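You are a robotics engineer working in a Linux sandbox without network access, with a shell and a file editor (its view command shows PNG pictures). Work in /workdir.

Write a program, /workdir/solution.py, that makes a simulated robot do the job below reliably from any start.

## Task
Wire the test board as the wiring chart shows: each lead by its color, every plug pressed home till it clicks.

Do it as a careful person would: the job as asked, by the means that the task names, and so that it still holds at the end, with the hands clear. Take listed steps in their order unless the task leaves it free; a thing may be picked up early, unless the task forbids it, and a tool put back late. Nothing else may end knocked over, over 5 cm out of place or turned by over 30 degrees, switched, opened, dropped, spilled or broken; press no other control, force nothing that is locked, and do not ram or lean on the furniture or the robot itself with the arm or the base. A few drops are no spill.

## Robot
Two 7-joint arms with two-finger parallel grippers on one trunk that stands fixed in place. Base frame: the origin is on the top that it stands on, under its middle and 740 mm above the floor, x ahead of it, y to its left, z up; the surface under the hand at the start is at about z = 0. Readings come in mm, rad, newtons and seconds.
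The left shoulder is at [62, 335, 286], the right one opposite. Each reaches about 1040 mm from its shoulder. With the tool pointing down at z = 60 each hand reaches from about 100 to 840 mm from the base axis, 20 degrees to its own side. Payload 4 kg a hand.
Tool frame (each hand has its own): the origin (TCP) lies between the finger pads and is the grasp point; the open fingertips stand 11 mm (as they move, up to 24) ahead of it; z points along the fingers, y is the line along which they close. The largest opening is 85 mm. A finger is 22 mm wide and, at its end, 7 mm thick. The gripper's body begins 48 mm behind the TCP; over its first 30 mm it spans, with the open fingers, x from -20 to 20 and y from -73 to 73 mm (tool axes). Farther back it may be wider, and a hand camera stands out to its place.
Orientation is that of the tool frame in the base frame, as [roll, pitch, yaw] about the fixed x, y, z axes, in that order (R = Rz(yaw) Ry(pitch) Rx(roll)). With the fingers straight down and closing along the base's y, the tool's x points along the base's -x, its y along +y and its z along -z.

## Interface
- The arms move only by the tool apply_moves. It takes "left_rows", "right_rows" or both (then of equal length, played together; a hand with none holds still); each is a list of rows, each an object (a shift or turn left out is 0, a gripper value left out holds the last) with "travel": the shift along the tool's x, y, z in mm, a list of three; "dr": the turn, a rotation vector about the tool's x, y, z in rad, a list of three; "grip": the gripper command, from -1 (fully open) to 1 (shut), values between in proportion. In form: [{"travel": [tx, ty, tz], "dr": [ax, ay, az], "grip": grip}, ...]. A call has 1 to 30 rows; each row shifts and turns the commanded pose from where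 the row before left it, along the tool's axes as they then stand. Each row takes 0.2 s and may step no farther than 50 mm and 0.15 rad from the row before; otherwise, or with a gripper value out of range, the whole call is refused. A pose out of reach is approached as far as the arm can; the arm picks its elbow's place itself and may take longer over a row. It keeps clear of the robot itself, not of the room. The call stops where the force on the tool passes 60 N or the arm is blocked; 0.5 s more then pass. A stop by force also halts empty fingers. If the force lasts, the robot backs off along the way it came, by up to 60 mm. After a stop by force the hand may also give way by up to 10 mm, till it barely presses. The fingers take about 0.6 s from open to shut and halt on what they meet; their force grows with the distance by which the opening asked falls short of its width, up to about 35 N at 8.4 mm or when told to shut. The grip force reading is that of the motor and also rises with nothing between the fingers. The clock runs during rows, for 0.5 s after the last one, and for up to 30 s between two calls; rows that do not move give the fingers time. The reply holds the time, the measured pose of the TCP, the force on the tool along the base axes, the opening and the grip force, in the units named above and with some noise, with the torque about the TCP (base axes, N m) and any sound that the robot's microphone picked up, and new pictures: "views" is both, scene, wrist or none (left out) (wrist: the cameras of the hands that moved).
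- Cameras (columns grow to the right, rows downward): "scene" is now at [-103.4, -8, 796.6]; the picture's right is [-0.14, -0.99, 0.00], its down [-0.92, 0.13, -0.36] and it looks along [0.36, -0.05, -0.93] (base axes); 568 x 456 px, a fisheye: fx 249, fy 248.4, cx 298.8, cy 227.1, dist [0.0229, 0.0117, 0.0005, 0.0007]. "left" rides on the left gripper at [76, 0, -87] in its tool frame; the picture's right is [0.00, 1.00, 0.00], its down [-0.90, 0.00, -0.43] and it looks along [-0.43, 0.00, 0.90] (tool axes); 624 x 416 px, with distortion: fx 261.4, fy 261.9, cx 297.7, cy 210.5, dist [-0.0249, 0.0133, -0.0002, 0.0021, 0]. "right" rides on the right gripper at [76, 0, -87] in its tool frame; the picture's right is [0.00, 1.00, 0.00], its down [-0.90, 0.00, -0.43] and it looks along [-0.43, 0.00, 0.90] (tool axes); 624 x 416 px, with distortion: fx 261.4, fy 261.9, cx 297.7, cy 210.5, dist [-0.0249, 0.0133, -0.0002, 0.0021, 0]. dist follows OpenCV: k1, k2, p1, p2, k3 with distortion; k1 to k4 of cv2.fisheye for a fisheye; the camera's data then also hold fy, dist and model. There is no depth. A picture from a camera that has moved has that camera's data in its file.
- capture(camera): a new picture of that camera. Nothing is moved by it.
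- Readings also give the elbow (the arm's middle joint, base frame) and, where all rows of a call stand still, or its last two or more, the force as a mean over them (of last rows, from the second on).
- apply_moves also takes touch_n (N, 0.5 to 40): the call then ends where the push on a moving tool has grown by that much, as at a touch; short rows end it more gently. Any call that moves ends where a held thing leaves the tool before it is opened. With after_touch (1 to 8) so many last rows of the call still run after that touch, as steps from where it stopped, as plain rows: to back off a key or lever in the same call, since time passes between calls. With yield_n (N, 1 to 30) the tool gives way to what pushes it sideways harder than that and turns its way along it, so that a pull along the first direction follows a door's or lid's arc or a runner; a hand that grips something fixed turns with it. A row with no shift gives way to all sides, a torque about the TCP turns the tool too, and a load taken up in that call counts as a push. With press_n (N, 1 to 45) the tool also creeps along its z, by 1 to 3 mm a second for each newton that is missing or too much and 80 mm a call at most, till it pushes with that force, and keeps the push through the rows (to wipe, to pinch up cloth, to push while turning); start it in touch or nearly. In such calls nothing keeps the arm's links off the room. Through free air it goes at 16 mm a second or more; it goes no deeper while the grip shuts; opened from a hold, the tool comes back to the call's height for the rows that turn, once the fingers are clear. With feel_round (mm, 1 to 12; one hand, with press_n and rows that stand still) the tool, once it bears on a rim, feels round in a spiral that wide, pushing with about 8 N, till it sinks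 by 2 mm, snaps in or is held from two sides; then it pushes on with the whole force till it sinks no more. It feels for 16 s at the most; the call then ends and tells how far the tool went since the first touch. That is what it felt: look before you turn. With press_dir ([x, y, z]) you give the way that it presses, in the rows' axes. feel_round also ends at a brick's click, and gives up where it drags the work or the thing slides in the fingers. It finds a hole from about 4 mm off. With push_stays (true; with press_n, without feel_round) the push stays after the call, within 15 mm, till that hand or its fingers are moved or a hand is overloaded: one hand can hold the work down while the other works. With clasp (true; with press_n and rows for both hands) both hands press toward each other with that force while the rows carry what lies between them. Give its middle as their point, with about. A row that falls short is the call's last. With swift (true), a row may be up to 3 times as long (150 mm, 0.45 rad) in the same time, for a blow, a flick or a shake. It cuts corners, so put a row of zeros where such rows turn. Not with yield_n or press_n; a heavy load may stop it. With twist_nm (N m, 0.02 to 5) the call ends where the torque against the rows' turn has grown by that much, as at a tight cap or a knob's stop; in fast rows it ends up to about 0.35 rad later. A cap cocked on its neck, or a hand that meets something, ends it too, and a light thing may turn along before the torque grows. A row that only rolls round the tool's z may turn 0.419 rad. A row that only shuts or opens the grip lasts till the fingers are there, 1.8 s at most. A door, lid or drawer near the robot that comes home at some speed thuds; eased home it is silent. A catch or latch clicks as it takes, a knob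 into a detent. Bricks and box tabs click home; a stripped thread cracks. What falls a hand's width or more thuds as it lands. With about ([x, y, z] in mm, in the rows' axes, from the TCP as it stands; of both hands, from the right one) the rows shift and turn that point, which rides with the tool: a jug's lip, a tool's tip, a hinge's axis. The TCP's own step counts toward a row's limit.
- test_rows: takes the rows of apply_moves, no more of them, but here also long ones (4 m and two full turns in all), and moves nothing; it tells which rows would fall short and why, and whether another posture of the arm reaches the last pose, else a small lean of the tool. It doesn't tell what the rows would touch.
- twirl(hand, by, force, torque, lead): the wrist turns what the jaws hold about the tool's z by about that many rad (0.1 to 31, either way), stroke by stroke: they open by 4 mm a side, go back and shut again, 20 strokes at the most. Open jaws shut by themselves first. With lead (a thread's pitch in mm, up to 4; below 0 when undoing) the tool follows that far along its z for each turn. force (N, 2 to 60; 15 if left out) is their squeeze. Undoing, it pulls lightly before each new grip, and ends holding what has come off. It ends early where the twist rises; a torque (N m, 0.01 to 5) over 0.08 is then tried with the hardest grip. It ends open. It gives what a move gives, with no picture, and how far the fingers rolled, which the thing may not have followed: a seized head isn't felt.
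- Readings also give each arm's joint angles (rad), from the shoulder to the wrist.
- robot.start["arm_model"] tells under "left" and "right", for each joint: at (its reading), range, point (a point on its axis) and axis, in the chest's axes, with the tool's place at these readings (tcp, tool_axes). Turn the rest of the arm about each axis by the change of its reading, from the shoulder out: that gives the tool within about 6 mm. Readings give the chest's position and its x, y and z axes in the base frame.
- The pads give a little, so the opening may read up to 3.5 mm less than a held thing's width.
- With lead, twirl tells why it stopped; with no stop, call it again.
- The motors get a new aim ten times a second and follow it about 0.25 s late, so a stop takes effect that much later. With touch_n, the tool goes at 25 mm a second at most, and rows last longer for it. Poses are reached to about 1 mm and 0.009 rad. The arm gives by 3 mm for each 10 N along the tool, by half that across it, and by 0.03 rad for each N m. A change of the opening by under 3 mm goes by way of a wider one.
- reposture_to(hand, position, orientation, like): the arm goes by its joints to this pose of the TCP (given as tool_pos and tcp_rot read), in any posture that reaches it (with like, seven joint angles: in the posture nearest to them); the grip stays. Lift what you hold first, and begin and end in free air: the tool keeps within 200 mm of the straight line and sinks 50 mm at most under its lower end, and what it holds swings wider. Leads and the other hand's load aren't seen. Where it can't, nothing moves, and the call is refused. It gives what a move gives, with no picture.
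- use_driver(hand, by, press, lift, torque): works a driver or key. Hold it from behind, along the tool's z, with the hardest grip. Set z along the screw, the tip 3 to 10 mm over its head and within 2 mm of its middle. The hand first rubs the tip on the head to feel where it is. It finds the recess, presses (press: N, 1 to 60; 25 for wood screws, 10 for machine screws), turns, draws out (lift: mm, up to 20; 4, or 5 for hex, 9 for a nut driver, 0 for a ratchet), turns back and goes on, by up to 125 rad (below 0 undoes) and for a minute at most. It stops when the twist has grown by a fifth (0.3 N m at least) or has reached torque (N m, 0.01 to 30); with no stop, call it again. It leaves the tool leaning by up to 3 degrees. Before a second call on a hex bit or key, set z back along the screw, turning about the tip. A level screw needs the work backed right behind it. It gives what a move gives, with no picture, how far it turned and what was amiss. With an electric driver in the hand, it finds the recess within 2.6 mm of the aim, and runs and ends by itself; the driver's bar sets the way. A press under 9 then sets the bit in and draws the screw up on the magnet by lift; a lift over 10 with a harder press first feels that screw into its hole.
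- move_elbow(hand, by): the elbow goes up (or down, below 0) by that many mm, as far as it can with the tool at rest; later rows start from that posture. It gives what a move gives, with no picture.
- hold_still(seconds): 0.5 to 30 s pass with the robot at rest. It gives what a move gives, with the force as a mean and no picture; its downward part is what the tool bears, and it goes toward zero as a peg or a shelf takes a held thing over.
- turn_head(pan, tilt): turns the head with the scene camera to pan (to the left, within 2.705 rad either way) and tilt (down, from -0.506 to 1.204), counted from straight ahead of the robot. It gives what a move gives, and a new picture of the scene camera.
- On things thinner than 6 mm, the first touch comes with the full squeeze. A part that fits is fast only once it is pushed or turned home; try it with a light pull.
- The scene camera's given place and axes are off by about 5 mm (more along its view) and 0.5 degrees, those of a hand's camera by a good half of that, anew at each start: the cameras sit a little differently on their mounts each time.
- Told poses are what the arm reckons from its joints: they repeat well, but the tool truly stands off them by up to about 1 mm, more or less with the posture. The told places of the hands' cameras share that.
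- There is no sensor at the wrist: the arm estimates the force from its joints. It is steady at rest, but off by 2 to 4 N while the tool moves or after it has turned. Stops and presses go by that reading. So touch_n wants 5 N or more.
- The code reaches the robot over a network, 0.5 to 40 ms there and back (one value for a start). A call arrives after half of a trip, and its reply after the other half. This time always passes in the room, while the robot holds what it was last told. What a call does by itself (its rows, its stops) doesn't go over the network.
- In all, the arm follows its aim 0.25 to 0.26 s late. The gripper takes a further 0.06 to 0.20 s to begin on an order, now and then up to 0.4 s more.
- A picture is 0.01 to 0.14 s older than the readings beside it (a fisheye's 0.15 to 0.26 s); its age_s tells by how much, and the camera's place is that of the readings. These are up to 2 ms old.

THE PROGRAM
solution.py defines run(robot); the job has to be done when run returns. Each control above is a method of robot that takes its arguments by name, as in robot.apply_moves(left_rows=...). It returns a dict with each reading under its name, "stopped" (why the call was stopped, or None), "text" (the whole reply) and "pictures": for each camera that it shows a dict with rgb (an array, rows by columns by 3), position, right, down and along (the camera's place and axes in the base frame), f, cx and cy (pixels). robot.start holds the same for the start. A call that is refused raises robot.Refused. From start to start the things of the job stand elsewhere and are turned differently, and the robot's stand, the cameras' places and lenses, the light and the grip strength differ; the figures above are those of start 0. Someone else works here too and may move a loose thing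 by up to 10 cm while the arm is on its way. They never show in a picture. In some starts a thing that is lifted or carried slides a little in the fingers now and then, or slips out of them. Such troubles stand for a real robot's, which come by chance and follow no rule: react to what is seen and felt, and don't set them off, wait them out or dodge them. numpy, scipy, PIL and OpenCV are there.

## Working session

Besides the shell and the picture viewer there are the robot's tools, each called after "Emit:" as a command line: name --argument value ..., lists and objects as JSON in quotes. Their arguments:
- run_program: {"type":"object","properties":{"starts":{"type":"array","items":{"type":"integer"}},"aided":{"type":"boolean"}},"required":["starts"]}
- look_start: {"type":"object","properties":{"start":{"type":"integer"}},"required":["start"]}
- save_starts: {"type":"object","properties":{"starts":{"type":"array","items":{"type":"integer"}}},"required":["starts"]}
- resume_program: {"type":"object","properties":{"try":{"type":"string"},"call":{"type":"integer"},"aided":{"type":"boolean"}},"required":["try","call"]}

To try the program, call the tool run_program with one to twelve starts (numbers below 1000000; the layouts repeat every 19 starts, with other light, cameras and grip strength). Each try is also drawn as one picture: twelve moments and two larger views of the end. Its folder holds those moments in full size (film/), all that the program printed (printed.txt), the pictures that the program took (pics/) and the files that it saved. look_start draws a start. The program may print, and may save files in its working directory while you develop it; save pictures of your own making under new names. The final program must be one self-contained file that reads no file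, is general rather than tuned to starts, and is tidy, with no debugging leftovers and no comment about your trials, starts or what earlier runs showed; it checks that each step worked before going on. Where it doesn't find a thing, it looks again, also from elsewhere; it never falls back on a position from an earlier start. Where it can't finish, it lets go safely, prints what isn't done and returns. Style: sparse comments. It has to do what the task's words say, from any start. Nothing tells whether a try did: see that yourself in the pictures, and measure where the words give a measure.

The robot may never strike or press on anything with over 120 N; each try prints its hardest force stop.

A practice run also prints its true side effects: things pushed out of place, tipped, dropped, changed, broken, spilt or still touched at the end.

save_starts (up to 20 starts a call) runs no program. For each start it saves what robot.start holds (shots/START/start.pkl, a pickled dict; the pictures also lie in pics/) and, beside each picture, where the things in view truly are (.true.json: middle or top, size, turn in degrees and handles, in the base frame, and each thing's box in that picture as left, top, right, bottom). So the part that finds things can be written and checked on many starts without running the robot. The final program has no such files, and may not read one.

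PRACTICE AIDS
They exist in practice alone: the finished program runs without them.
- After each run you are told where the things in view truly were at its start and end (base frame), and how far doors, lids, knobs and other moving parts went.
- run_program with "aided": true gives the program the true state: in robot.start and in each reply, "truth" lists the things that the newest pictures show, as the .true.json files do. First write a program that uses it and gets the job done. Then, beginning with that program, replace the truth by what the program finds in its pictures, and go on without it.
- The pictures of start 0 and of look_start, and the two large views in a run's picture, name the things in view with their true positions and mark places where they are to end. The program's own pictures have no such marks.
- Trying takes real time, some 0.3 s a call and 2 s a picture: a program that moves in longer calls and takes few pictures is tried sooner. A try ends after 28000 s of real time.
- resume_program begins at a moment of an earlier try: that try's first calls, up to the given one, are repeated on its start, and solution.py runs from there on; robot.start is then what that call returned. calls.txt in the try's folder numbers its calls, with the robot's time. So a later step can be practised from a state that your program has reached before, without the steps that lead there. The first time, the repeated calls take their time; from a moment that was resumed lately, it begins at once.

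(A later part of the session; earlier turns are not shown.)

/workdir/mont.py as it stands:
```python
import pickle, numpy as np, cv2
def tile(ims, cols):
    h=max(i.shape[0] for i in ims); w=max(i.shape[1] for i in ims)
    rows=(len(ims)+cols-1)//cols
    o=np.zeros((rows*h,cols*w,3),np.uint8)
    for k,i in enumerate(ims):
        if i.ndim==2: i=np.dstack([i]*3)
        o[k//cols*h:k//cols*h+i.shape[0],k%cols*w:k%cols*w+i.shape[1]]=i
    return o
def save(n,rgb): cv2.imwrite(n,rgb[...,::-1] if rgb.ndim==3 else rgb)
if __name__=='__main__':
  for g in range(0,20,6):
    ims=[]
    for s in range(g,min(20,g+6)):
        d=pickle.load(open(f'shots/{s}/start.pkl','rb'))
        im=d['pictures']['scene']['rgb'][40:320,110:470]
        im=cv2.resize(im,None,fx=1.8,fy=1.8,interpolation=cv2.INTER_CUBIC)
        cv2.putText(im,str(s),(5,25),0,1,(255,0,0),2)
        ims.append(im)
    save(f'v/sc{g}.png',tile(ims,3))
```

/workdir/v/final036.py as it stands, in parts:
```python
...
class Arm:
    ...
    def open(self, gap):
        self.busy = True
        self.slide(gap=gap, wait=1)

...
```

Emit:
run_program --starts '[402,403,404,405,406,407,408,409,410,411,412,413]' --aided false

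```text
start 402: the program ran to its end; ended at 1092 s after 542 calls; force stops 0; side effects: none; picture: runs/036_start402/film.png
truly, at the start (base frame, mm): red lead middle [284.0, -265.0, 3.0]; red plug middle [178.0, -226.0, 7.0], turned -100.0 degrees; red plug middle [171.0, -267.0, 7.0], turned -100.0 degrees; yellow lead middle [303.0, 198.0, 12.0]; yellow plug middle [197.0, 167.0, 7.0], turned -66.0 degrees; yellow plug middle [214.0, 129.0, 7.0], turned -65.0 degrees; green lead middle [286.0, -209.0, 15.0]; green plug middle [207.0, -131.0, 7.0], turned -84.0 degrees; green plug middle [212.0, -173.0, 7.0], turned -83.0 degrees; blue lead middle [362.0, 266.0, 3.0]; blue plug middle [261.0, 322.0, 7.0], turned -109.0 degrees; blue plug middle [248.0, 282.0, 7.0], turned -109.0 degrees; white lead middle [237.0, -455.0, 3.0]; white plug middle [161.0, -369.0, 7.0], turned -128.0 degrees; wiring chart middle [606.0, 21.0, 133.0], turned -91.0 degrees
truly, at the end (base frame, mm): red lead middle [403.0, -108.0, 72.0]; yellow lead middle [338.0, 69.0, 153.0]; yellow plug middle [302.0, 9.0, 53.0], turned -90.0 degrees; yellow plug middle [315.0, 117.0, 56.0], turned 90.0 degrees; green lead middle [367.0, -91.0, 70.0]; blue lead middle [340.0, 118.0, 77.0]; blue plug middle [355.0, 40.0, 53.0], turned -90.0 degrees; blue plug middle [420.0, 117.0, 56.0], turned 90.0 degrees; white lead middle [338.0, -133.0, 66.0]; white plug middle [355.0, -52.0, 53.0], turned -90.0 degrees; green gear middle [240.0, 550.0, 6.0], turned 46.0 degrees; brass pinion middle [320.0, 560.0, 12.0], turned 29.0 degrees; black pinion middle [320.0, 500.0, 6.0], turned 80.0 degrees; red gear middle [240.0, 455.0, 6.0], turned 97.0 degrees; lift motor middle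 [325.0, 430.0, 17.0], turned -86.0 degrees; cover plate middle [410.0, 497.0, 20.0], turned -90.0 degrees
The green lead: its plug had to be moved to where a hand can take it.
All leads are wired as the chart shows.

start 403: the program ran to its end; ended at 1356 s after 666 calls; force stops 0; side effects: none; picture: runs/036_start403/film.png
truly, at the start (base frame, mm): red lead middle [274.0, -160.0, 3.0]; red plug middle [158.0, -156.0, 7.0], turned -67.0 degrees; red plug middle [174.0, -194.0, 7.0], turned -67.0 degrees; yellow lead middle [414.0, 317.0, 3.0]; yellow plug middle [301.0, 339.0, 7.0], turned -90.0 degrees; yellow plug middle [301.0, 297.0, 7.0], turned -90.0 degrees; green lead middle [240.0, -137.0, 5.0]; green plug middle [148.0, -68.0, 7.0], turned -113.0 degrees; green plug middle [131.0, -106.0, 7.0], turned -113.0 degrees; blue lead middle [253.0, 349.0, 3.0]; white lead middle [270.0, -377.0, 3.0]; white plug middle [162.0, -337.0, 7.0], turned -100.0 degrees; white plug middle [155.0, -379.0, 7.0], turned -100.0 degrees; wiring chart middle [609.0, 88.0, 133.0], turned -86.0 degrees
truly, at the end (base frame, mm): red lead middle [398.0, 80.0, 80.0]; yellow lead middle [344.0, 171.0, 70.0]; yellow plug middle [315.0, 217.0, 56.0], turned -90.0 degrees; yellow plug middle [302.0, 109.0, 53.0], turned 91.0 degrees; green lead middle [353.0, -3.0, 101.0]; blue lead middle [340.0, 218.0, 70.0]; white lead middle [338.0, -43.0, 70.0]; white plug middle [420.0, -70.0, 49.0], turned 91.0 degrees; white plug middle [355.0, 47.0, 53.0], turned -90.0 degrees; green gear middle [240.0, 650.0, 6.0], turned 46.0 degrees; red gear middle [240.0, 555.0, 6.0], turned 97.0 degrees; brass pinion middle [320.0, 660.0, 12.0], turned 29.0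 degrees; black pinion middle [320.0, 600.0, 6.0], turned 80.0 degrees; lift motor middle [325.0, 530.0, 17.0], turned -86.0 degrees; cover plate middle [410.0, 597.0, 20.0], turned -90.0 degrees; plate rest middle [410.0, 595.0, 7.0], turned -90.0 degrees
The yellow lead: the fingers met something above the plug.
The yellow lead: its plug had to be moved to where a hand can take it.
All leads are wired as the chart shows.

start 404: the program ran to its end; ended at 1092 s after 531 calls; force stops 0; side effects: none; picture: runs/036_start404/film.png
truly, at the start (base frame, mm): red lead middle [465.0, -241.0, 3.0]; red plug middle [349.0, -245.0, 7.0], turned -70.0 degrees; red plug middle [364.0, -284.0, 7.0], turned -70.0 degrees; yellow lead middle [335.0, 278.0, 14.0]; yellow plug middle [242.0, 307.0, 7.0], turned -122.0 degrees; yellow plug middle [220.0, 272.0, 7.0], turned -122.0 degrees; green lead middle [228.0, -101.0, 3.0]; green plug middle [159.0, -32.0, 7.0], turned -71.0 degrees; green plug middle [172.0, -71.0, 7.0], turned -71.0 degrees; blue lead middle [342.0, 430.0, 3.0]; blue plug middle [230.0, 407.0, 7.0], turned -89.0 degrees; white lead middle [287.0, -264.0, 3.0]; white plug middle [197.0, -188.0, 7.0], turned -106.0 degrees; white plug middle [185.0, -228.0, 7.0], turned -106.0 degrees; wiring chart middle [580.0, 8.0, 133.0], turned -86.0 degrees
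truly, at the end (base frame, mm): red lead middle [388.0, 93.0, 72.0]; red plug middle [324.0, 16.0, 54.0], turned -89.0 degrees; red plug middle [432.0, 42.0, 56.0], turned 31.0 degrees; yellow lead middle [366.0, 140.0, 100.0]; yellow plug middle [301.0, 109.0, 53.0], turned -91.0 degrees; yellow plug middle [315.0, 217.0, 56.0], turned 89.0 degrees; green lead middle [336.0, -4.0, 91.0]; green plug middle [302.0, 78.0, 53.0], turned -89.0 degrees; green plug middle [315.0, -83.0, 56.0], turned 91.0 degrees; blue lead middle [339.0, 214.0, 80.0]; blue plug middle [420.0, 217.0, 56.0], turned 90.0 degrees; white lead middle [383.0, 5.0, 75.0]; white plug middle [355.0, 48.0, 53.0], turned 90.0 degrees; white plug middle [420.0, -70.0, 49.0], turned 90.0 degrees; green gear middle [240.0, 650.0, 6.0], turned 46.0 degrees; red gear middle [240.0, 555.0, 6.0], turned 97.0 degrees
The green lead: it is caught on something.
All leads are wired as the chart shows.

start 405: the program ran to its end; ended at 1193 s after 592 calls; force stops 0; side effects: none; picture: runs/036_start405/film.png
truly, at the start (base frame, mm): red lead middle [349.0, -417.0, 3.0]; yellow lead middle [339.0, 167.0, 3.0]; yellow plug middle [230.0, 198.0, 7.0], turned -98.0 degrees; yellow plug middle [224.0, 157.0, 7.0], turned -98.0 degrees; green lead middle [148.0, -285.0, 3.0]; green plug middle [125.0, -171.0, 7.0], turned -128.0 degrees; green plug middle [99.0, -204.0, 7.0], turned -128.0 degrees; blue lead middle [155.0, 201.0, 3.0]; blue plug middle [57.0, 201.0, 7.0], turned -105.0 degrees; blue plug middle [46.0, 161.0, 7.0], turned -105.0 degrees; white lead middle [189.0, -462.0, 3.0]; wiring chart middle [517.0, -125.0, 133.0], turned -90.0 degrees
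truly, at the end (base frame, mm): red lead middle [304.0, -135.0, 59.0]; red plug middle [224.0, -134.0, 54.0], turned -149.0 degrees; yellow lead middle [244.0, -8.0, 88.0]; yellow plug middle [202.0, -40.0, 53.0], turned 90.0 degrees; green lead middle [251.0, -141.0, 85.0]; green plug middle [215.0, -233.0, 56.0], turned 90.0 degrees; green plug middle [202.0, -72.0, 53.0], turned -90.0 degrees; blue lead middle [249.0, 50.0, 69.0]; white lead middle [257.0, -121.0, 82.0]; white plug middle [255.0, -103.0, 53.0], turned 90.0 degrees; white plug middle [320.0, -220.0, 49.0], turned 91.0 degrees; black pinion middle [220.0, 450.0, 6.0], turned 80.0 degrees; cover plate middle [310.0, 447.0, 20.0], turned -90.0 degrees; plate rest middle [310.0, 445.0, 7.0], turned -90.0 degrees; gearbox leaflet middle [508.0, 700.0, 133.0], turned -90.0 degrees; lift motor middle [225.0, 380.0, 17.0], turned -86.0 degrees
The blue lead: its plug had to be moved to where a hand can take it.
The yellow lead: the hand has no room at the plug.
The yellow lead: its plug had to be moved to where a hand can take it.
All leads are wired as the chart shows.

start 406: the program ran to its end; ended at 1059 s after 528 calls; force stops 1, the hardest at 60 N; side effects: none; picture: runs/036_start406/film.png
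truly, at the start (base frame, mm): red lead middle [268.0, -340.0, 3.0]; yellow lead middle [234.0, 198.0, 3.0]; yellow plug middle [142.0, 229.0, 7.0], turned -126.0 degrees; yellow plug middle [117.0, 195.0, 7.0], turned -126.0 degrees; green lead middle [366.0, -311.0, 3.0]; green plug middle [268.0, -248.0, 7.0], turned -114.0 degrees; green plug middle [255.0, -288.0, 7.0], turned -112.0 degrees; blue lead middle [391.0, 325.0, 3.0]; blue plug middle [285.0, 370.0, 7.0], turned -103.0 degrees; blue plug middle [276.0, 329.0, 7.0], turned -103.0 degrees; white lead middle [410.0, -393.0, 3.0]; white plug middle [296.0, -411.0, 7.0], turned -70.0 degrees; white plug middle [310.0, -451.0, 7.0], turned -70.0 degrees; wiring chart middle [615.0, -119.0, 133.0], turned -93.0 degrees
truly, at the end (base frame, mm): red lead middle [409.0, -67.0, 67.0]; red plug middle [324.0, -84.0, 54.0], turned -150.0 degrees; yellow lead middle [304.0, 43.0, 75.0]; yellow plug middle [315.0, 117.0, 56.0], turned 89.0 degrees; yellow plug middle [301.0, 10.0, 55.0], turned 90.0 degrees; green lead middle [291.0, -103.0, 152.0]; green plug middle [315.0, -183.0, 56.0], turned 90.0 degrees; green plug middle [302.0, -22.0, 53.0], turned -89.0 degrees; blue lead middle [346.0, 102.0, 73.0]; blue plug middle [355.0, 40.0, 53.0], turned -91.0 degrees; blue plug middle [420.0, 117.0, 56.0], turned 89.0 degrees; white lead middle [399.0, -114.0, 147.0]; white plug middle [355.0, -53.0, 53.0], turned -90.0 degrees; green gear middle [240.0, 550.0, 6.0], turned 46.0 degrees; brass pinion middle [320.0, 560.0, 12.0], turned 29.0 degrees; black pinion middle [320.0, 500.0, 6.0], turned 80.0 degrees
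All leads are wired as the chart shows.

start 407: the program ran to its end; ended at 1010 s after 520 calls; force stops 0; side effects: none; picture: runs/036_start407/film.png
truly, at the start (base frame, mm): red lead middle [449.0, -268.0, 3.0]; red plug middle [336.0, -256.0, 7.0], turned -86.0 degrees; red plug middle [339.0, -298.0, 7.0], turned -86.0 degrees; yellow lead middle [234.0, 291.0, 3.0]; yellow plug middle [134.0, 256.0, 7.0], turned -77.0 degrees; yellow plug middle [143.0, 215.0, 7.0], turned -77.0 degrees; green lead middle [306.0, -234.0, 3.0]; green plug middle [222.0, -155.0, 7.0], turned -123.0 degrees; green plug middle [199.0, -190.0, 7.0], turned -123.0 degrees; blue lead middle [256.0, 462.0, 3.0]; white lead middle [315.0, -308.0, 3.0]; white plug middle [219.0, -258.0, 7.0], turned -65.0 degrees; white plug middle [237.0, -296.0, 7.0], turned -65.0 degrees; wiring chart middle [614.0, 118.0, 133.0], turned -90.0 degrees
truly, at the end (base frame, mm): red lead middle [373.0, 93.0, 74.0]; red plug middle [324.0, 16.0, 54.0], turned -90.0 degrees; red plug middle [432.0, 42.0, 57.0], turned 31.0 degrees; yellow lead middle [368.0, 157.0, 93.0]; yellow plug middle [302.0, 110.0, 53.0], turned -90.0 degrees; yellow plug middle [315.0, 217.0, 56.0], turned 91.0 degrees; green lead middle [250.0, -16.0, 117.0]; blue lead middle [348.0, 226.0, 81.0]; blue plug middle [355.0, 140.0, 53.0], turned -90.0 degrees; blue plug middle [420.0, 217.0, 56.0], turned 89.0 degrees; white lead middle [421.0, 33.0, 109.0]; white plug middle [355.0, 47.0, 53.0], turned 90.0 degrees; green gear middle [240.0, 650.0, 6.0], turned 46.0 degrees; red gear middle [240.0, 555.0, 6.0], turned 97.0 degrees; brass pinion middle [320.0, 660.0, 12.0], turned 29.0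 degrees; black pinion middle [320.0, 600.0, 6.0], turned 80.0 degrees
All leads are wired as the chart shows.

start 408: the program ran to its end; ended at 1537 s after 748 calls; force stops 0; side effects: none; picture: runs/036_start408/film.png
truly, at the start (base frame, mm): red lead middle [229.0, -326.0, 3.0]; red plug middle [131.0, -274.0, 7.0], turned -69.0 degrees; red plug middle [146.0, -314.0, 7.0], turned -69.0 degrees; yellow lead middle [285.0, 174.0, 3.0]; yellow plug middle [171.0, 191.0, 7.0], turned -88.0 degrees; yellow plug middle [172.0, 149.0, 7.0], turned -88.0 degrees; green lead middle [398.0, -299.0, 3.0]; green plug middle [281.0, -288.0, 7.0], turned -76.0 degrees; green plug middle [291.0, -329.0, 7.0], turned -76.0 degrees; blue lead middle [192.0, 159.0, 5.0]; blue plug middle [76.0, 151.0, 7.0], turned -71.0 degrees; blue plug middle [90.0, 111.0, 7.0], turned -71.0 degrees; white lead middle [268.0, -431.0, 3.0]; wiring chart middle [524.0, -48.0, 133.0], turned -89.0 degrees
truly, at the end (base frame, mm): red lead middle [372.0, -101.0, 69.0]; yellow lead middle [207.0, 49.0, 85.0]; green lead middle [244.0, -157.0, 141.0]; green plug middle [252.0, -72.0, 53.0], turned 90.0 degrees; green plug middle [265.0, -233.0, 56.0], turned 90.0 degrees; blue lead middle [382.0, 38.0, 68.0]; white lead middle [347.0, -150.0, 82.0]; white plug middle [370.0, -220.0, 49.0], turned 90.0 degrees; brass pinion middle [270.0, 510.0, 12.0], turned 29.0 degrees; black pinion middle [270.0, 450.0, 6.0], turned 80.0 degrees; red gear middle [190.0, 405.0, 6.0], turned 97.0 degrees; cover plate middle [360.0, 447.0, 20.0], turned -90.0 degrees; plate rest middle [360.0, 445.0, 7.0], turned -90.0 degrees; lift motor middle [275.0, 380.0, 17.0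], turned -86.0 degrees; gearbox leaflet middle [558.0, 700.0, 133.0], turned -90.0 degrees
The red lead: the fingers missed its cable.
The blue lead: the fingers met something above the plug.
The blue lead: its plug had to be moved to where a hand can take it.
The green lead: the fingers missed its cable.
The green lead: its plug had to be moved to where a hand can take it.
The green lead: its plug had to be moved to where a hand can take it.
All leads are wired as the chart shows.

start 409: the program ran to its end; ended at 1111 s after 566 calls; force stops 0; side effects: none; picture: runs/036_start409/film.png
truly, at the start (base frame, mm): red lead middle [449.0, -256.0, 3.0]; red plug middle [336.0, -253.0, 7.0], turned -81.0 degrees; red plug middle [342.0, -294.0, 7.0], turned -81.0 degrees; yellow lead middle [263.0, 305.0, 3.0]; yellow plug middle [163.0, 339.0, 7.0], turned -116.0 degrees; yellow plug middle [145.0, 301.0, 7.0], turned -116.0 degrees; green lead middle [463.0, -141.0, 3.0]; green plug middle [345.0, -145.0, 7.0], turned -60.0 degrees; green plug middle [366.0, -182.0, 7.0], turned -60.0 degrees; blue lead middle [427.0, 482.0, 3.0]; blue plug middle [315.0, 459.0, 7.0], turned -68.0 degrees; blue plug middle [331.0, 420.0, 7.0], turned -68.0 degrees; white lead middle [248.0, -256.0, 3.0]; white plug middle [137.0, -217.0, 7.0], turned -89.0 degrees; white plug middle [138.0, -259.0, 7.0], turned -89.0 degrees; wiring chart middle [587.0, 157.0, 133.0], turned -94.0 degrees
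truly, at the end (base frame, mm): red lead middle [413.0, 17.0, 61.0]; red plug middle [323.0, 16.0, 55.0], turned -89.0 degrees; red plug middle [432.0, 42.0, 58.0], turned 91.0 degrees; yellow lead middle [260.0, 157.0, 58.0]; green lead middle [322.0, -7.0, 135.0]; green plug middle [302.0, 78.0, 53.0], turned 91.0 degrees; green plug middle [315.0, -83.0, 56.0], turned -91.0 degrees; blue lead middle [416.0, 165.0, 149.0]; white lead middle [336.0, -36.0, 69.0]; white plug middle [420.0, -70.0, 49.0], turned 91.0 degrees; white plug middle [355.0, 47.0, 53.0], turned -90.0 degrees; green gear middle [240.0, 650.0, 6.0], turned 46.0 degrees; red gear middle [240.0, 555.0, 6.0], turned 97.0 degrees; brass pinion middle [320.0, 660.0, 12.0], turned 29.0 degrees; black pinion middle [320.0, 600.0, 6.0], turned 80.0 degrees; lift motor middle [325.0, 530.0, 17.0], turned -86.0 degrees
The green lead: the right hand fell 7 mm short (out of reach).
All leads are wired as the chart shows.

start 410: the program ran to its end; ended at 943 s after 490 calls; force stops 0; side effects: none; picture: runs/036_start410/film.png
truly, at the start (base frame, mm): red lead middle [352.0, -317.0, 3.0]; red plug middle [245.0, -282.0, 7.0], turned -98.0 degrees; red plug middle [239.0, -324.0, 7.0], turned -98.0 degrees; yellow lead middle [498.0, 326.0, 3.0]; yellow plug middle [385.0, 308.0, 7.0], turned -70.0 degrees; yellow plug middle [399.0, 268.0, 7.0], turned -70.0 degrees; green lead middle [303.0, -195.0, 3.0]; green plug middle [187.0, -203.0, 7.0], turned -50.0 degrees; green plug middle [214.0, -235.0, 7.0], turned -50.0 degrees; blue lead middle [490.0, 387.0, 3.0]; blue plug middle [375.0, 391.0, 7.0], turned -82.0 degrees; blue plug middle [381.0, 350.0, 7.0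], turned -82.0 degrees; white lead middle [258.0, -401.0, 3.0]; wiring chart middle [608.0, -27.0, 133.0], turned -89.0 degrees
truly, at the end (base frame, mm): red lead middle [407.0, 1.0, 75.0]; red plug middle [324.0, -34.0, 54.0], turned -150.0 degrees; red plug middle [432.0, -8.0, 56.0], turned 120.0 degrees; yellow lead middle [365.0, 108.0, 123.0]; yellow plug middle [302.0, 60.0, 53.0], turned -90.0 degrees; yellow plug middle [315.0, 167.0, 56.0], turned -90.0 degrees; green lead middle [356.0, -53.0, 78.0]; blue lead middle [390.0, 185.0, 80.0]; white lead middle [432.0, -45.0, 99.0]; white plug middle [420.0, -120.0, 49.0], turned 90.0 degrees; white plug middle [355.0, -3.0, 53.0], turned -90.0 degrees; green gear middle [240.0, 600.0, 6.0], turned 46.0 degrees; brass pinion middle [320.0, 610.0, 12.0], turned 29.0 degrees; red gear middle [240.0, 505.0, 6.0], turned 97.0 degrees; black pinion middle [320.0, 550.0, 6.0], turned 80.0 degrees; lift motor middle [325.0, 480.0, 17.0], turned -86.0 degrees
All leads are wired as the chart shows.

start 411: the program ran to its end; ended at 1170 s after 581 calls; force stops 0; side effects: none; picture: runs/036_start411/film.png
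truly, at the start (base frame, mm): red lead middle [291.0, -208.0, 3.0]; red plug middle [177.0, -206.0, 7.0], turned -80.0 degrees; red plug middle [184.0, -248.0, 7.0], turned -80.0 degrees; yellow lead middle [237.0, 213.0, 13.0]; yellow plug middle [161.0, 286.0, 7.0], turned -119.0 degrees; yellow plug middle [141.0, 249.0, 7.0], turned -119.0 degrees; green lead middle [514.0, -171.0, 3.0]; green plug middle [401.0, -151.0, 7.0], turned -90.0 degrees; green plug middle [401.0, -193.0, 7.0], turned -90.0 degrees; blue lead middle [359.0, 356.0, 3.0]; blue plug middle [244.0, 352.0, 7.0], turned -78.0 degrees; blue plug middle [253.0, 311.0, 7.0], turned -78.0 degrees; white lead middle [326.0, -357.0, 3.0]; white plug middle [224.0, -304.0, 7.0], turned -107.0 degrees; white plug middle [212.0, -344.0, 7.0], turned -107.0 degrees; wiring chart middle [598.0, 129.0, 133.0], turned -95.0 degrees
truly, at the end (base frame, mm): red lead middle [422.0, 41.0, 69.0]; red plug middle [324.0, 16.0, 54.0], turned 180.0 degrees; yellow lead middle [283.0, 196.0, 69.0]; yellow plug middle [302.0, 109.0, 53.0], turned 91.0 degrees; yellow plug middle [315.0, 217.0, 56.0], turned 90.0 degrees; green lead middle [336.0, 13.0, 104.0]; green plug middle [302.0, 79.0, 53.0], turned 89.0 degrees; green plug middle [315.0, -82.0, 56.0], turned -90.0 degrees; blue lead middle [353.0, 215.0, 120.0]; blue plug middle [355.0, 140.0, 53.0], turned 90.0 degrees; white lead middle [347.0, -35.0, 90.0]; white plug middle [420.0, -70.0, 49.0], turned -91.0 degrees; white plug middle [355.0, 47.0, 53.0], turned 90.0 degrees; green gear middle [240.0, 650.0, 6.0], turned 46.0 degrees; red gear middle [240.0, 555.0, 6.0], turned 97.0 degrees; brass pinion middle [320.0, 660.0, 12.0], turned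 29.0 degrees
The blue lead: its plug had to be moved to where a hand can take it.
The white lead: its plug had to be moved to where a hand can take it.
All leads are wired as the chart shows.

start 412: the program ran to its end; ended at 1011 s after 510 calls; force stops 0; side effects: none; picture: runs/036_start412/film.png
truly, at the start (base frame, mm): red lead middle [293.0, -241.0, 3.0]; red plug middle [180.0, -239.0, 7.0], turned -81.0 degrees; red plug middle [187.0, -280.0, 7.0], turned -81.0 degrees; yellow lead middle [224.0, 299.0, 3.0]; yellow plug middle [119.0, 254.0, 7.0], turned -58.0 degrees; yellow plug middle [142.0, 218.0, 7.0], turned -58.0 degrees; green lead middle [253.0, -143.0, 3.0]; green plug middle [148.0, -90.0, 7.0], turned -95.0 degrees; green plug middle [144.0, -132.0, 7.0], turned -95.0 degrees; blue lead middle [274.0, 418.0, 3.0]; blue plug middle [170.0, 368.0, 7.0], turned -75.0 degrees; white lead middle [373.0, -433.0, 3.0]; white plug middle [296.0, -348.0, 7.0], turned -128.0 degrees; white plug middle [270.0, -381.0, 7.0], turned -128.0 degrees; wiring chart middle [591.0, 160.0, 133.0], turned -93.0 degrees; lift motor middle [325.0, 530.0, 17.0], turned -86.0 degrees
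truly, at the end (base frame, mm): red lead middle [389.0, 88.0, 71.0]; red plug middle [324.0, 16.0, 55.0], turned -153.0 degrees; red plug middle [432.0, 42.0, 57.0], turned 31.0 degrees; yellow lead middle [263.0, 196.0, 74.0]; yellow plug middle [302.0, 109.0, 53.0], turned -90.0 degrees; yellow plug middle [315.0, 217.0, 56.0], turned 90.0 degrees; green lead middle [329.0, 15.0, 86.0]; blue lead middle [337.0, 204.0, 68.0]; blue plug middle [355.0, 140.0, 53.0], turned -90.0 degrees; blue plug middle [420.0, 217.0, 56.0], turned 90.0 degrees; white lead middle [434.0, 10.0, 119.0]; white plug middle [355.0, 47.0, 53.0], turned -90.0 degrees; green gear middle [240.0, 650.0, 6.0], turned 46.0 degrees; red gear middle [240.0, 555.0, 6.0], turned 97.0 degrees; brass pinion middle [320.0, 660.0, 12.0], turned 29.0 degrees; black pinion middle [320.0, 600.0, 6.0], turned 80.0 degrees
All leads are wired as the chart shows.

start 413: the program ran to its end; ended at 995 s after 507 calls; force stops 0; side effects: none; picture: runs/036_start413/film.png
truly, at the start (base frame, mm): red lead middle [495.0, -347.0, 3.0]; red plug middle [380.0, -333.0, 7.0], turned -67.0 degrees; red plug middle [396.0, -371.0, 7.0], turned -67.0 degrees; yellow lead middle [240.0, 295.0, 3.0]; yellow plug middle [135.0, 247.0, 7.0], turned -55.0 degrees; yellow plug middle [159.0, 212.0, 7.0], turned -55.0 degrees; green lead middle [302.0, -252.0, 3.0]; green plug middle [186.0, -241.0, 7.0], turned -79.0 degrees; green plug middle [194.0, -283.0, 7.0], turned -79.0 degrees; blue lead middle [446.0, 356.0, 3.0]; blue plug middle [336.0, 325.0, 7.0], turned -64.0 degrees; blue plug middle [354.0, 287.0, 7.0], turned -64.0 degrees; white lead middle [323.0, -539.0, 3.0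]; white plug middle [248.0, -451.0, 7.0], turned -129.0 degrees; wiring chart middle [592.0, -113.0, 133.0], turned -83.0 degrees
truly, at the end (base frame, mm): red lead middle [381.0, -41.0, 72.0]; red plug middle [324.0, -84.0, 54.0], turned -90.0 degrees; red plug middle [432.0, -58.0, 56.0], turned 180.0 degrees; yellow lead middle [266.0, 88.0, 62.0]; yellow plug middle [302.0, 9.0, 53.0], turned -90.0 degrees; yellow plug middle [315.0, 117.0, 56.0], turned 89.0 degrees; green lead middle [348.0, -102.0, 114.0]; blue lead middle [381.0, 136.0, 112.0]; blue plug middle [355.0, 40.0, 53.0], turned -90.0 degrees; white lead middle [343.0, -145.0, 79.0]; white plug middle [355.0, -53.0, 53.0], turned -91.0 degrees; green gear middle [240.0, 550.0, 6.0], turned 46.0 degrees; brass pinion middle [320.0, 560.0, 12.0], turned 29.0 degrees; black pinion middle [320.0, 500.0, 6.0], turned 80.0 degrees; red gear middle [240.0, 455.0, 6.0], turned 97.0 degrees; lift motor middle [325.0, 430.0, 17.0], turned -86.0 degrees
All leads are wired as the chart shows.
```

```bash
cd /workdir && python3 ends.py 2 '036_*' && ls runs/036_start406 && grep -n -i -E "force|stop" runs/036_start406/calls.txt | grep -v touch | head; head -c 600 runs/036_start406/calls.txt; cat ends.py
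```

```text
calls.txt
film
film.png
pics
printed.txt
solution.py
1 1.2 s apply_moves
2 3.8 s reposture_to
3 6.4 s reposture_to
4 9.1 s reposture_to
5 10.5 s apply_moves
6 14.3 s reposture_to
7 16.4 s reposture_to
8 18.5 s reposture_to
9 21.2 s reposture_to
10 23.8 s reposture_to
11 28.0 s reposture_to
12 29.3 s turn_head
13 31.2 s apply_moves
14 33.9 s reposture_to
15 34.6 s apply_moves
16 36.6 s reposture_to
17 38.5 s reposture_to
18 39.2 s apply_moves
19 41.3 s reposture_to
20 42.0 s apply_moves
21 44.1 s reposture_to
22 44.9 s apply_moves
23 46.8 s reposture_to
24 47.5 s apply_moves
25 51.2 s reposture_to
26 51.9 s apply_moves
27 59.9 s reposture_to
28 6import sys,glob,json,cv2,numpy as np
from mont import tile,save
import importlib.util
spec=importlib.util.spec_from_file_location('s','v/final030.py'); S=importlib.util.module_from_spec(spec); spec.loader.exec_module(S)
def view(f):
    d=json.load(open(f[:-3]+'json')); d['rgb']=cv2.imread(f)[...,::-1]; return S.View(d),d['rgb']
ims=[]
k=int(sys.argv[1])
for run in sorted(sum((glob.glob(f'runs/{a}') for a in sys.argv[2:]),[])):
    fs=sorted(glob.glob(run+'/pics/*t.png'),key=lambda f:int(f.split('/')[-1].split('_')[0]))
    v,raw=view(fs[-k]); b=S.find_board(v,[0]) or S.Pose((340,0,0))
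    x,y=np.mgrid[115:-115:-0.85,210:-210:-0.85]
    px=np.float32(v.project(b(np.stack([x,y,0*x+45],-1))))
    im=cv2.remap(np.ascontiguousarray(raw),px,None,cv2.INTER_CUBIC); cv2.putText(im,run.split('start')[1],(5,20),0,.7,(255,0,255),2); ims.append(im)
save('v/a.png',tile(ims,3))
```

View /workdir/v/a.png

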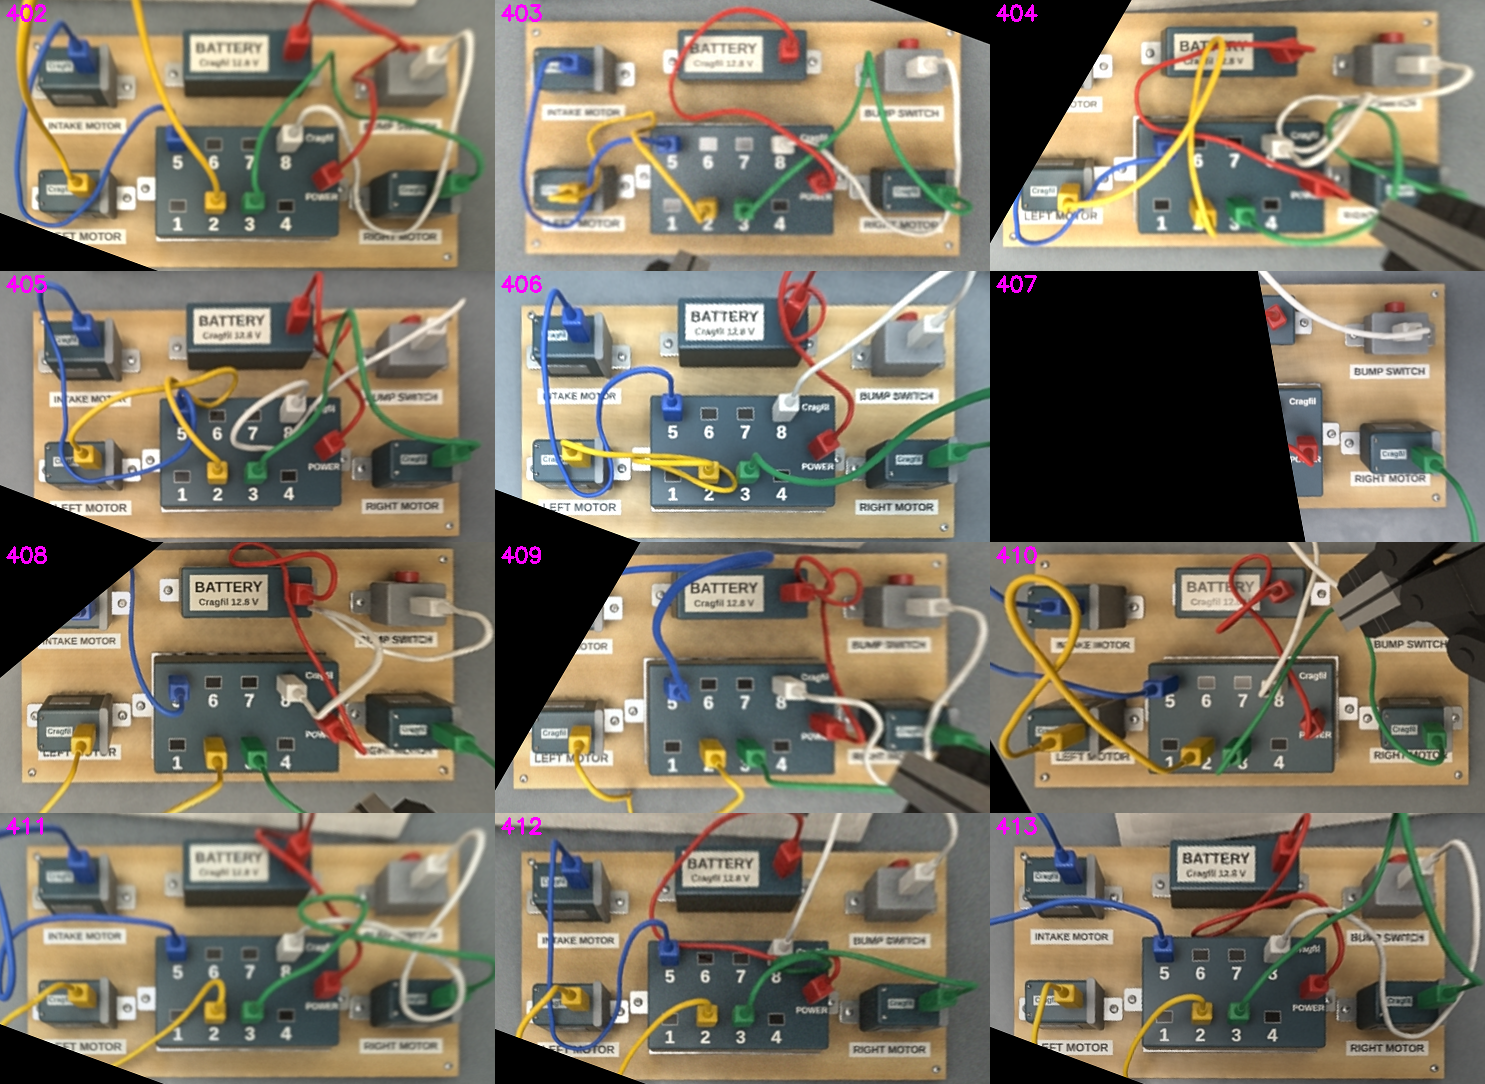

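```bash
cd /workdir && python3 ends.py 1 036_start404 036_start407 036_start408 036_start409 036_start410 036_start406 && cp v/a.png v/b.png && python3 ends.py 3 036_start404 036_start407 036_start408 036_start409 036_start410 036_start406 && python3 -c "
import cv2,numpy as np
cv2.imwrite('v/a.png',np.vstack([cv2.imread('v/b.png'),cv2.imread('v/a.png')]))"; awk '{ $1="";$2="";$3=""; print }' runs/036_start406/calls.txt | sort | uniq -c; cat runs/036_start406/printed.txt; ls runs/036_start406/pics | head -8; ls runs/036_start406/film
```

```text
    390    apply_moves
    137    reposture_to
      1    turn_head
All leads are wired as the chart shows.
000_left.json
000_left.png
000_right.json
000_right.png
000_scene.json
000_scene.png
016_scene.json
016_scene.png
00_0s.png
01_35s.png
02_74s.png
03_104s.png
04_187s.png
05_259s.png
06_364s.png
07_502s.png
08_691s.png
09_810s.png
10_947s.png
11_1059s.png
```

View /workdir/v/a.png

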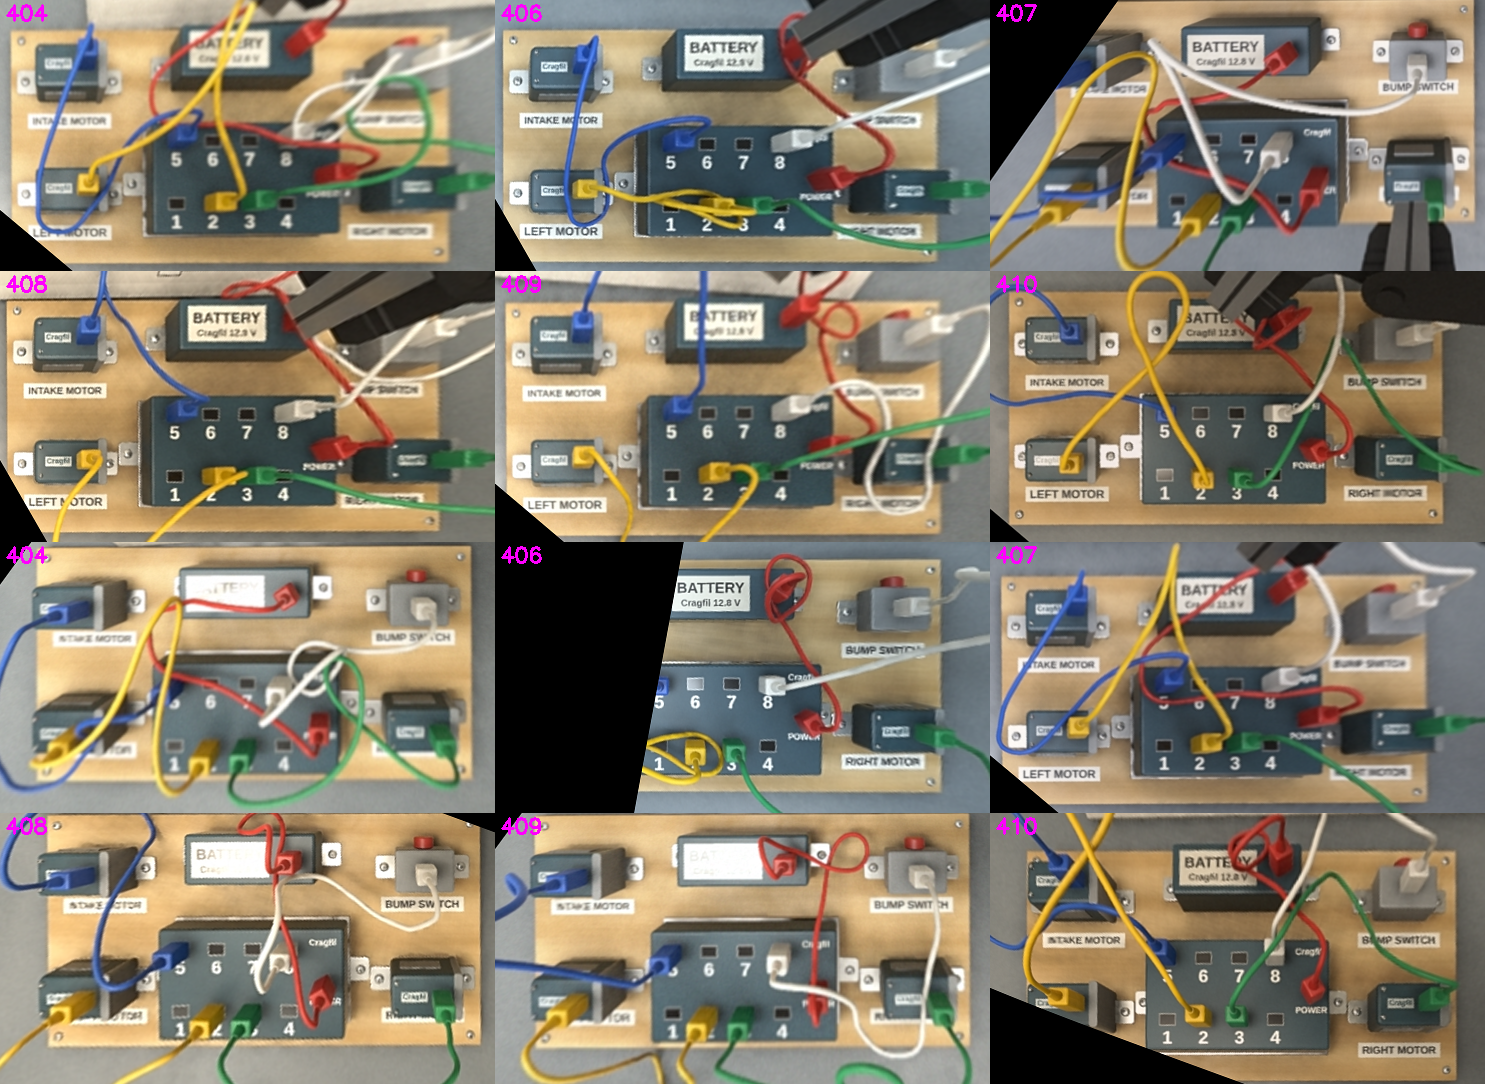

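```bash
cd /workdir && python3 - <<'E'
L=[l.split() for l in open('runs/036_start406/calls.txt')]
t0=0;line=''
for n,t,_,c in L:
    t=float(t);d=t-t0;t0=t
    if c=='apply_moves':
        if not line: line=f'#{n} {t:.0f}s:'
        line+=f' {d:.1f}'
    else:
        if line.count(' ')>4: print(line)
        line=''
E
cat runs/036_start406/pics/016_scene.json | head -c 500; ls runs/036_start406/pics | grep png | tr '\n' ' '
```

```text
#64 168s: 1.3 1.1 1.4 1.6 0.7 1.9 1.3 3.2 0.7
#75 191s: 0.9 1.5 1.1 2.1 1.3 0.9 1.1 2.3 0.7
#86 206s: 0.7 1.3 0.7 0.9 1.8 4.7 1.3 1.3 1.7 2.0 1.1 0.9 1.5 2.5 1.3
#108 247s: 1.3 1.1 1.4 1.7 0.7 2.0 1.3 3.1 0.8
#120 270s: 1.1 1.5 1.1 2.2 2.1 1.3 1.3 2.7 0.7
#130 288s: 1.1 1.5 1.1 1.3 1.3 1.3 1.4 3.0 0.7
#140 303s: 0.7 1.5 0.7 0.9 2.0 1.5 16.7 1.7 2.9 2.2 1.2 1.5 1.7 1.7 1.1 0.9 1.5 2.5 1.3
#169 372s: 1.3 1.1 1.4 1.6 0.7 2.2 1.3 3.1 0.7
#179 393s: 0.9 1.5 1.1 2.1 1.5 0.9 1.3 2.3 0.7
#190 411s: 0.7 1.2 0.7 0.9 1.8 4.1 1.3 1.3 1.7 2.0 1.1 0.9 1.5 2.3 1.3
#211 453s: 1.3 1.1 1.4 1.6 0.7 2.2 1.3 3.1 0.7
#222 474s: 1.5 1.5 1.1 2.1 1.7 1.4 1.3 2.9 0.7
#233 494s: 0.7 1.8 0.7 0.9 2.4 1.5 1.5 1.5 1.7 1.7 1.2 0.9 1.5 2.5 1.1
#257 537s: 1.3 1.2 1.5 1.7 0.7 2.3 1.3 3.1 0.7
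#268 556s: 1.2 1.5 1.1 2.6 1.1 0.9 1.3 2.5 0.7
#279 572s: 0.7 1.5 0.7 1.0 2.2 1.5 1.8 1.5 1.7 1.9 1.1 1.3 1.5 2.6 1.3
#300 607s: 1.3 1.3 1.8 1.7 0.7 1.9 1.8 4.9 0.7
#311 630s: 1.1 1.5 1.2 2.2 1.7 1.3 1.4 2.9 0.7
#322 650s: 0.7 1.7 0.7 1.0 2.0 1.5 1.5 1.3 1.7 1.8 1.1 0.9 1.5 2.5 1.3
#346 692s: 1.3 1.1 1.4 1.6 0.8 2.0 1.3 3.1 0.7
#357 715s: 1.1 1.6 1.1 2.3 1.3 1.3 2.5 0.7
#368 734s: 0.7 1.4 0.7 0.9 2.3 1.5 1.5 1.4 1.7 1.7 1.1 0.9 1.5 2.5 1.3
#389 775s: 1.3 1.6 1.4 1.6 0.7 1.8 1.4 6.3 0.7
#401 805s: 1.2 1.5 1.1 2.1 1.3 1.3 2.7 0.7
#411 821s: 0.7 1.6 0.7 0.9 2.3 1.5 16.7 1.9 1.5 1.5 1.7 2.0 1.1 0.9 1.5 2.5 1.3
#438 885s: 1.3 1.5 1.4 1.6 0.7 2.0 1.3 5.3 0.7
#448 909s: 1.1 1.5 1.1 2.1 1.3 1.1 1.3 2.7 0.8
#459 927s: 0.7 1.5 0.7 0.9 2.0 1.5 1.7 1.5 1.8 1.7 1.1 1.1 1.5 2.3 1.5
#480 970s: 1.3 1.5 1.4 1.6 0.7 2.0 1.3 6.4 0.7
#491 993s: 1.1 1.5 1.1 2.8 1.9 1.5 1.3 2.9 0.7
#502 1014s: 0.7 1.7 0.7 0.9 2.4 1.5 1.5 1.5 1.7 1.8 1.1 0.9 1.5 2.5 1.3
{"position": [-88.4, 0.1, 809.6], "right": [0.0007, -1.0, 0.0], "down": [-0.8415, -0.0006, -0.5403], "along": [0.5403, 0.0004, -0.8415], "f": 249.0, "cx": 298.8, "cy": 227.1, "fy": 248.4, "dist": [0.0229, 0.0117, 0.0005, 0.0007], "model": "fisheye", "age_s": 0.208}000_left.png 000_right.png 000_scene.png 016_scene.png 017_right.png 019_right.png 023_right.png 026_right.png 028_right.png 031_right.png 033_right.png 037_right.png 044_left.png 046_left.png 050_left.png 052_left.png 055_left.png 057_left.png 060_left.png 063_left.png 067_left.png 069_left.png 077_right.png 081_right.png 084_right.png 085_right.png 088_right.png 092_right.png 105_right.png 108_right.png 110_right.png 128_right.png 130_right.png 135_right.png 136_right.png 138_right.png 142_right.png 156_right.png 167_right.png 169_right.png 172_right.png 196_left.png 199_left.png 203_left.png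 204_left.png 206_left.png 211_left.png 222_left.png 225_left.png 227_left.png 242_left.png 244_left.png 249_left.png 250_left.png 252_left.png 256_left.png 268_left.png 271_left.png 273_left.png 291_right.png 294_right.png 298_right.png 299_right.png 301_right.png 305_right.png 317_right.png 320_right.png 322_right.png 337_right.png 339_right.png 343_right.png 344_right.png 346_right.png 351_right.png 362_right.png 365_right.png 367_right.png 386_left.png 388_left.png 392_left.png 393_left.png 395_left.png 399_left.png 409_left.png 414_left.png 416_left.png 430_left.png 432_left.png 437_left.png 438_left.png 440_left.png 444_left.png 456_left.png 459_left.png 461_left.png 483_right.png 485_right.png 488_right.png 489_right.png 491_right.png 496_right.png 506_right.png 509_right.png 511_right.png 526_right.png 529_right.png 532_right.png 533_right.png 535_right.png 539_right.png 551_right.png 554_right.png 556_right.png 570_right.png 572_right.png 574_right.png 
```

```bash
cd /workdir && cat > solution.py <<'E'
def run(robot):
    print(robot.start["text"]); print(robot.start.get("stopped"))
E
```

```text
(no output)
```

Emit:
resume_program --try "036_start406" --call 150 --aided true

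```text
start 406: the program ran to its end; ended at 334 s after 0 calls; force stops 1, the hardest at 60 N; side effects: none; picture: runs/037_start406/film.png
truly, at the start (base frame, mm): red lead middle [268.0, -340.0, 3.0]; yellow lead middle [234.0, 198.0, 3.0]; yellow plug middle [142.0, 229.0, 7.0], turned -126.0 degrees; yellow plug middle [117.0, 195.0, 7.0], turned -126.0 degrees; green lead middle [366.0, -311.0, 3.0]; green plug middle [268.0, -248.0, 7.0], turned -114.0 degrees; green plug middle [255.0, -288.0, 7.0], turned -112.0 degrees; blue lead middle [391.0, 325.0, 3.0]; blue plug middle [285.0, 370.0, 7.0], turned -103.0 degrees; blue plug middle [276.0, 329.0, 7.0], turned -103.0 degrees; white lead middle [410.0, -393.0, 3.0]; white plug middle [296.0, -411.0, 7.0], turned -70.0 degrees; white plug middle [310.0, -451.0, 7.0], turned -70.0 degrees; wiring chart middle [615.0, -119.0, 133.0], turned -93.0 degrees
truly, at the end (base frame, mm): red lead middle [409.0, -66.0, 68.0]; red plug middle [432.0, -58.0, 60.0], turned 147.0 degrees; yellow lead middle [234.0, 198.0, 3.0]; yellow plug middle [142.0, 229.0, 7.0], turned -126.0 degrees; yellow plug middle [117.0, 195.0, 7.0], turned -126.0 degrees; green lead middle [366.0, -311.0, 3.0]; green plug middle [268.0, -248.0, 7.0], turned -114.0 degrees; green plug middle [255.0, -288.0, 7.0], turned -112.0 degrees; blue lead middle [391.0, 325.0, 3.0]; blue plug middle [285.0, 370.0, 7.0], turned -103.0 degrees; blue plug middle [276.0, 329.0, 7.0], turned -103.0 degrees; white lead middle [410.0, -394.0, 3.0]; white plug middle [296.0, -412.0, 7.0], turned -71.0 degrees; white plug middle [310.0, -451.0, 7.0], turned -70.0 degrees; wiring chart middle [615.0, -119.0, 133.0], turned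 -93.0 degrees; green gear middle [240.0, 550.0, 6.0], turned 46.0 degrees
clock: 334.1
left_tool_pos: [200.3, 630.2, 320.2]
left_tcp_rot: [3.141, 0.002, -0.958]
left_wrist_force: [3.6, -2.4, -0.1]
left_mean force: [3.62, -2.29, -0.05]
left_moment: [0.13, 0.25, -0.07]
left_finger_gap: 0.0
left_grip_force: 30.1
left_joint angles: [-1.929, 0.126, -0.883, 1.731, 0.101, 1.33, 1.983]
left_elbow: [36.1, 372.1, 704.1]
right_tool_pos: [438.1, -61.5, 73.5]
right_tcp_rot: [3.133, -0.035, -0.583]
right_wrist_force: [1.0, -1.0, -0.2]
right_mean force: [0.88, -0.87, 0.04]
right_moment: [0.24, 0.1, -0.19]
right_finger_gap: 18.8
right_grip_force: 0.1
right_joint angles: [0.665, 0.653, 0.038, 1.772, 0.019, 0.714, -1.232]
right_elbow: [265.0, -176.0, 619.8]
right joints allow a turn about the tool's z of: [2.793, -5.236]
chest position: [-0.1, -0.0, 285.8]
chest axes: [[1.0, 0.0, 0.0], [0.0, 1.0, 0.0], [0.0, 0.0, 1.0]]
head pan, tilt: [0.0, 1.0]
stops so far: 1, the hardest at 60 N
None
```

```bash
cd /workdir && cat > solution.py <<'E'
import numpy as np
def run(robot):
    def show(tag,r):
        c=robot.capture(camera="right")
        print(tag,r["right_tool_pos"],r["right_tcp_rot"],r["right_wrist_force"],r["right_moment"],r["right_finger_gap"],r.get("heard"),r["stopped"],[(t["centre"],t["yaw"],t["tilt"]) for t in c.get("truth",[]) if t["name"]=="red plug"])
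    show("start",robot.start)
    from scipy.spatial.transform import Rotation
    R=Rotation.from_euler("xyz",robot.start["right_tcp_rot"]).as_matrix()
    push=dict(press_n=20,press_dir=(-R[2]).tolist())
    show("grip",robot.apply_moves(right_rows=[{"grip":1},{},{}]))
    show("press",robot.apply_moves(right_rows=[{}]*6,yield_n=3,**push))
    show("open",robot.apply_moves(right_rows=[{"grip":1-19/42.5},{}]))
    show("open",robot.apply_moves(right_rows=[{"grip":1-24/42.5},{}]))
    show("grip",robot.apply_moves(right_rows=[{"grip":1},{},{}]))
    show("press",robot.apply_moves(right_rows=[{}]*12,yield_n=3,**push))
    show("open",robot.apply_moves(right_rows=[{"grip":1-24/42.5},{}]))
E
```

```text
(no output)
```

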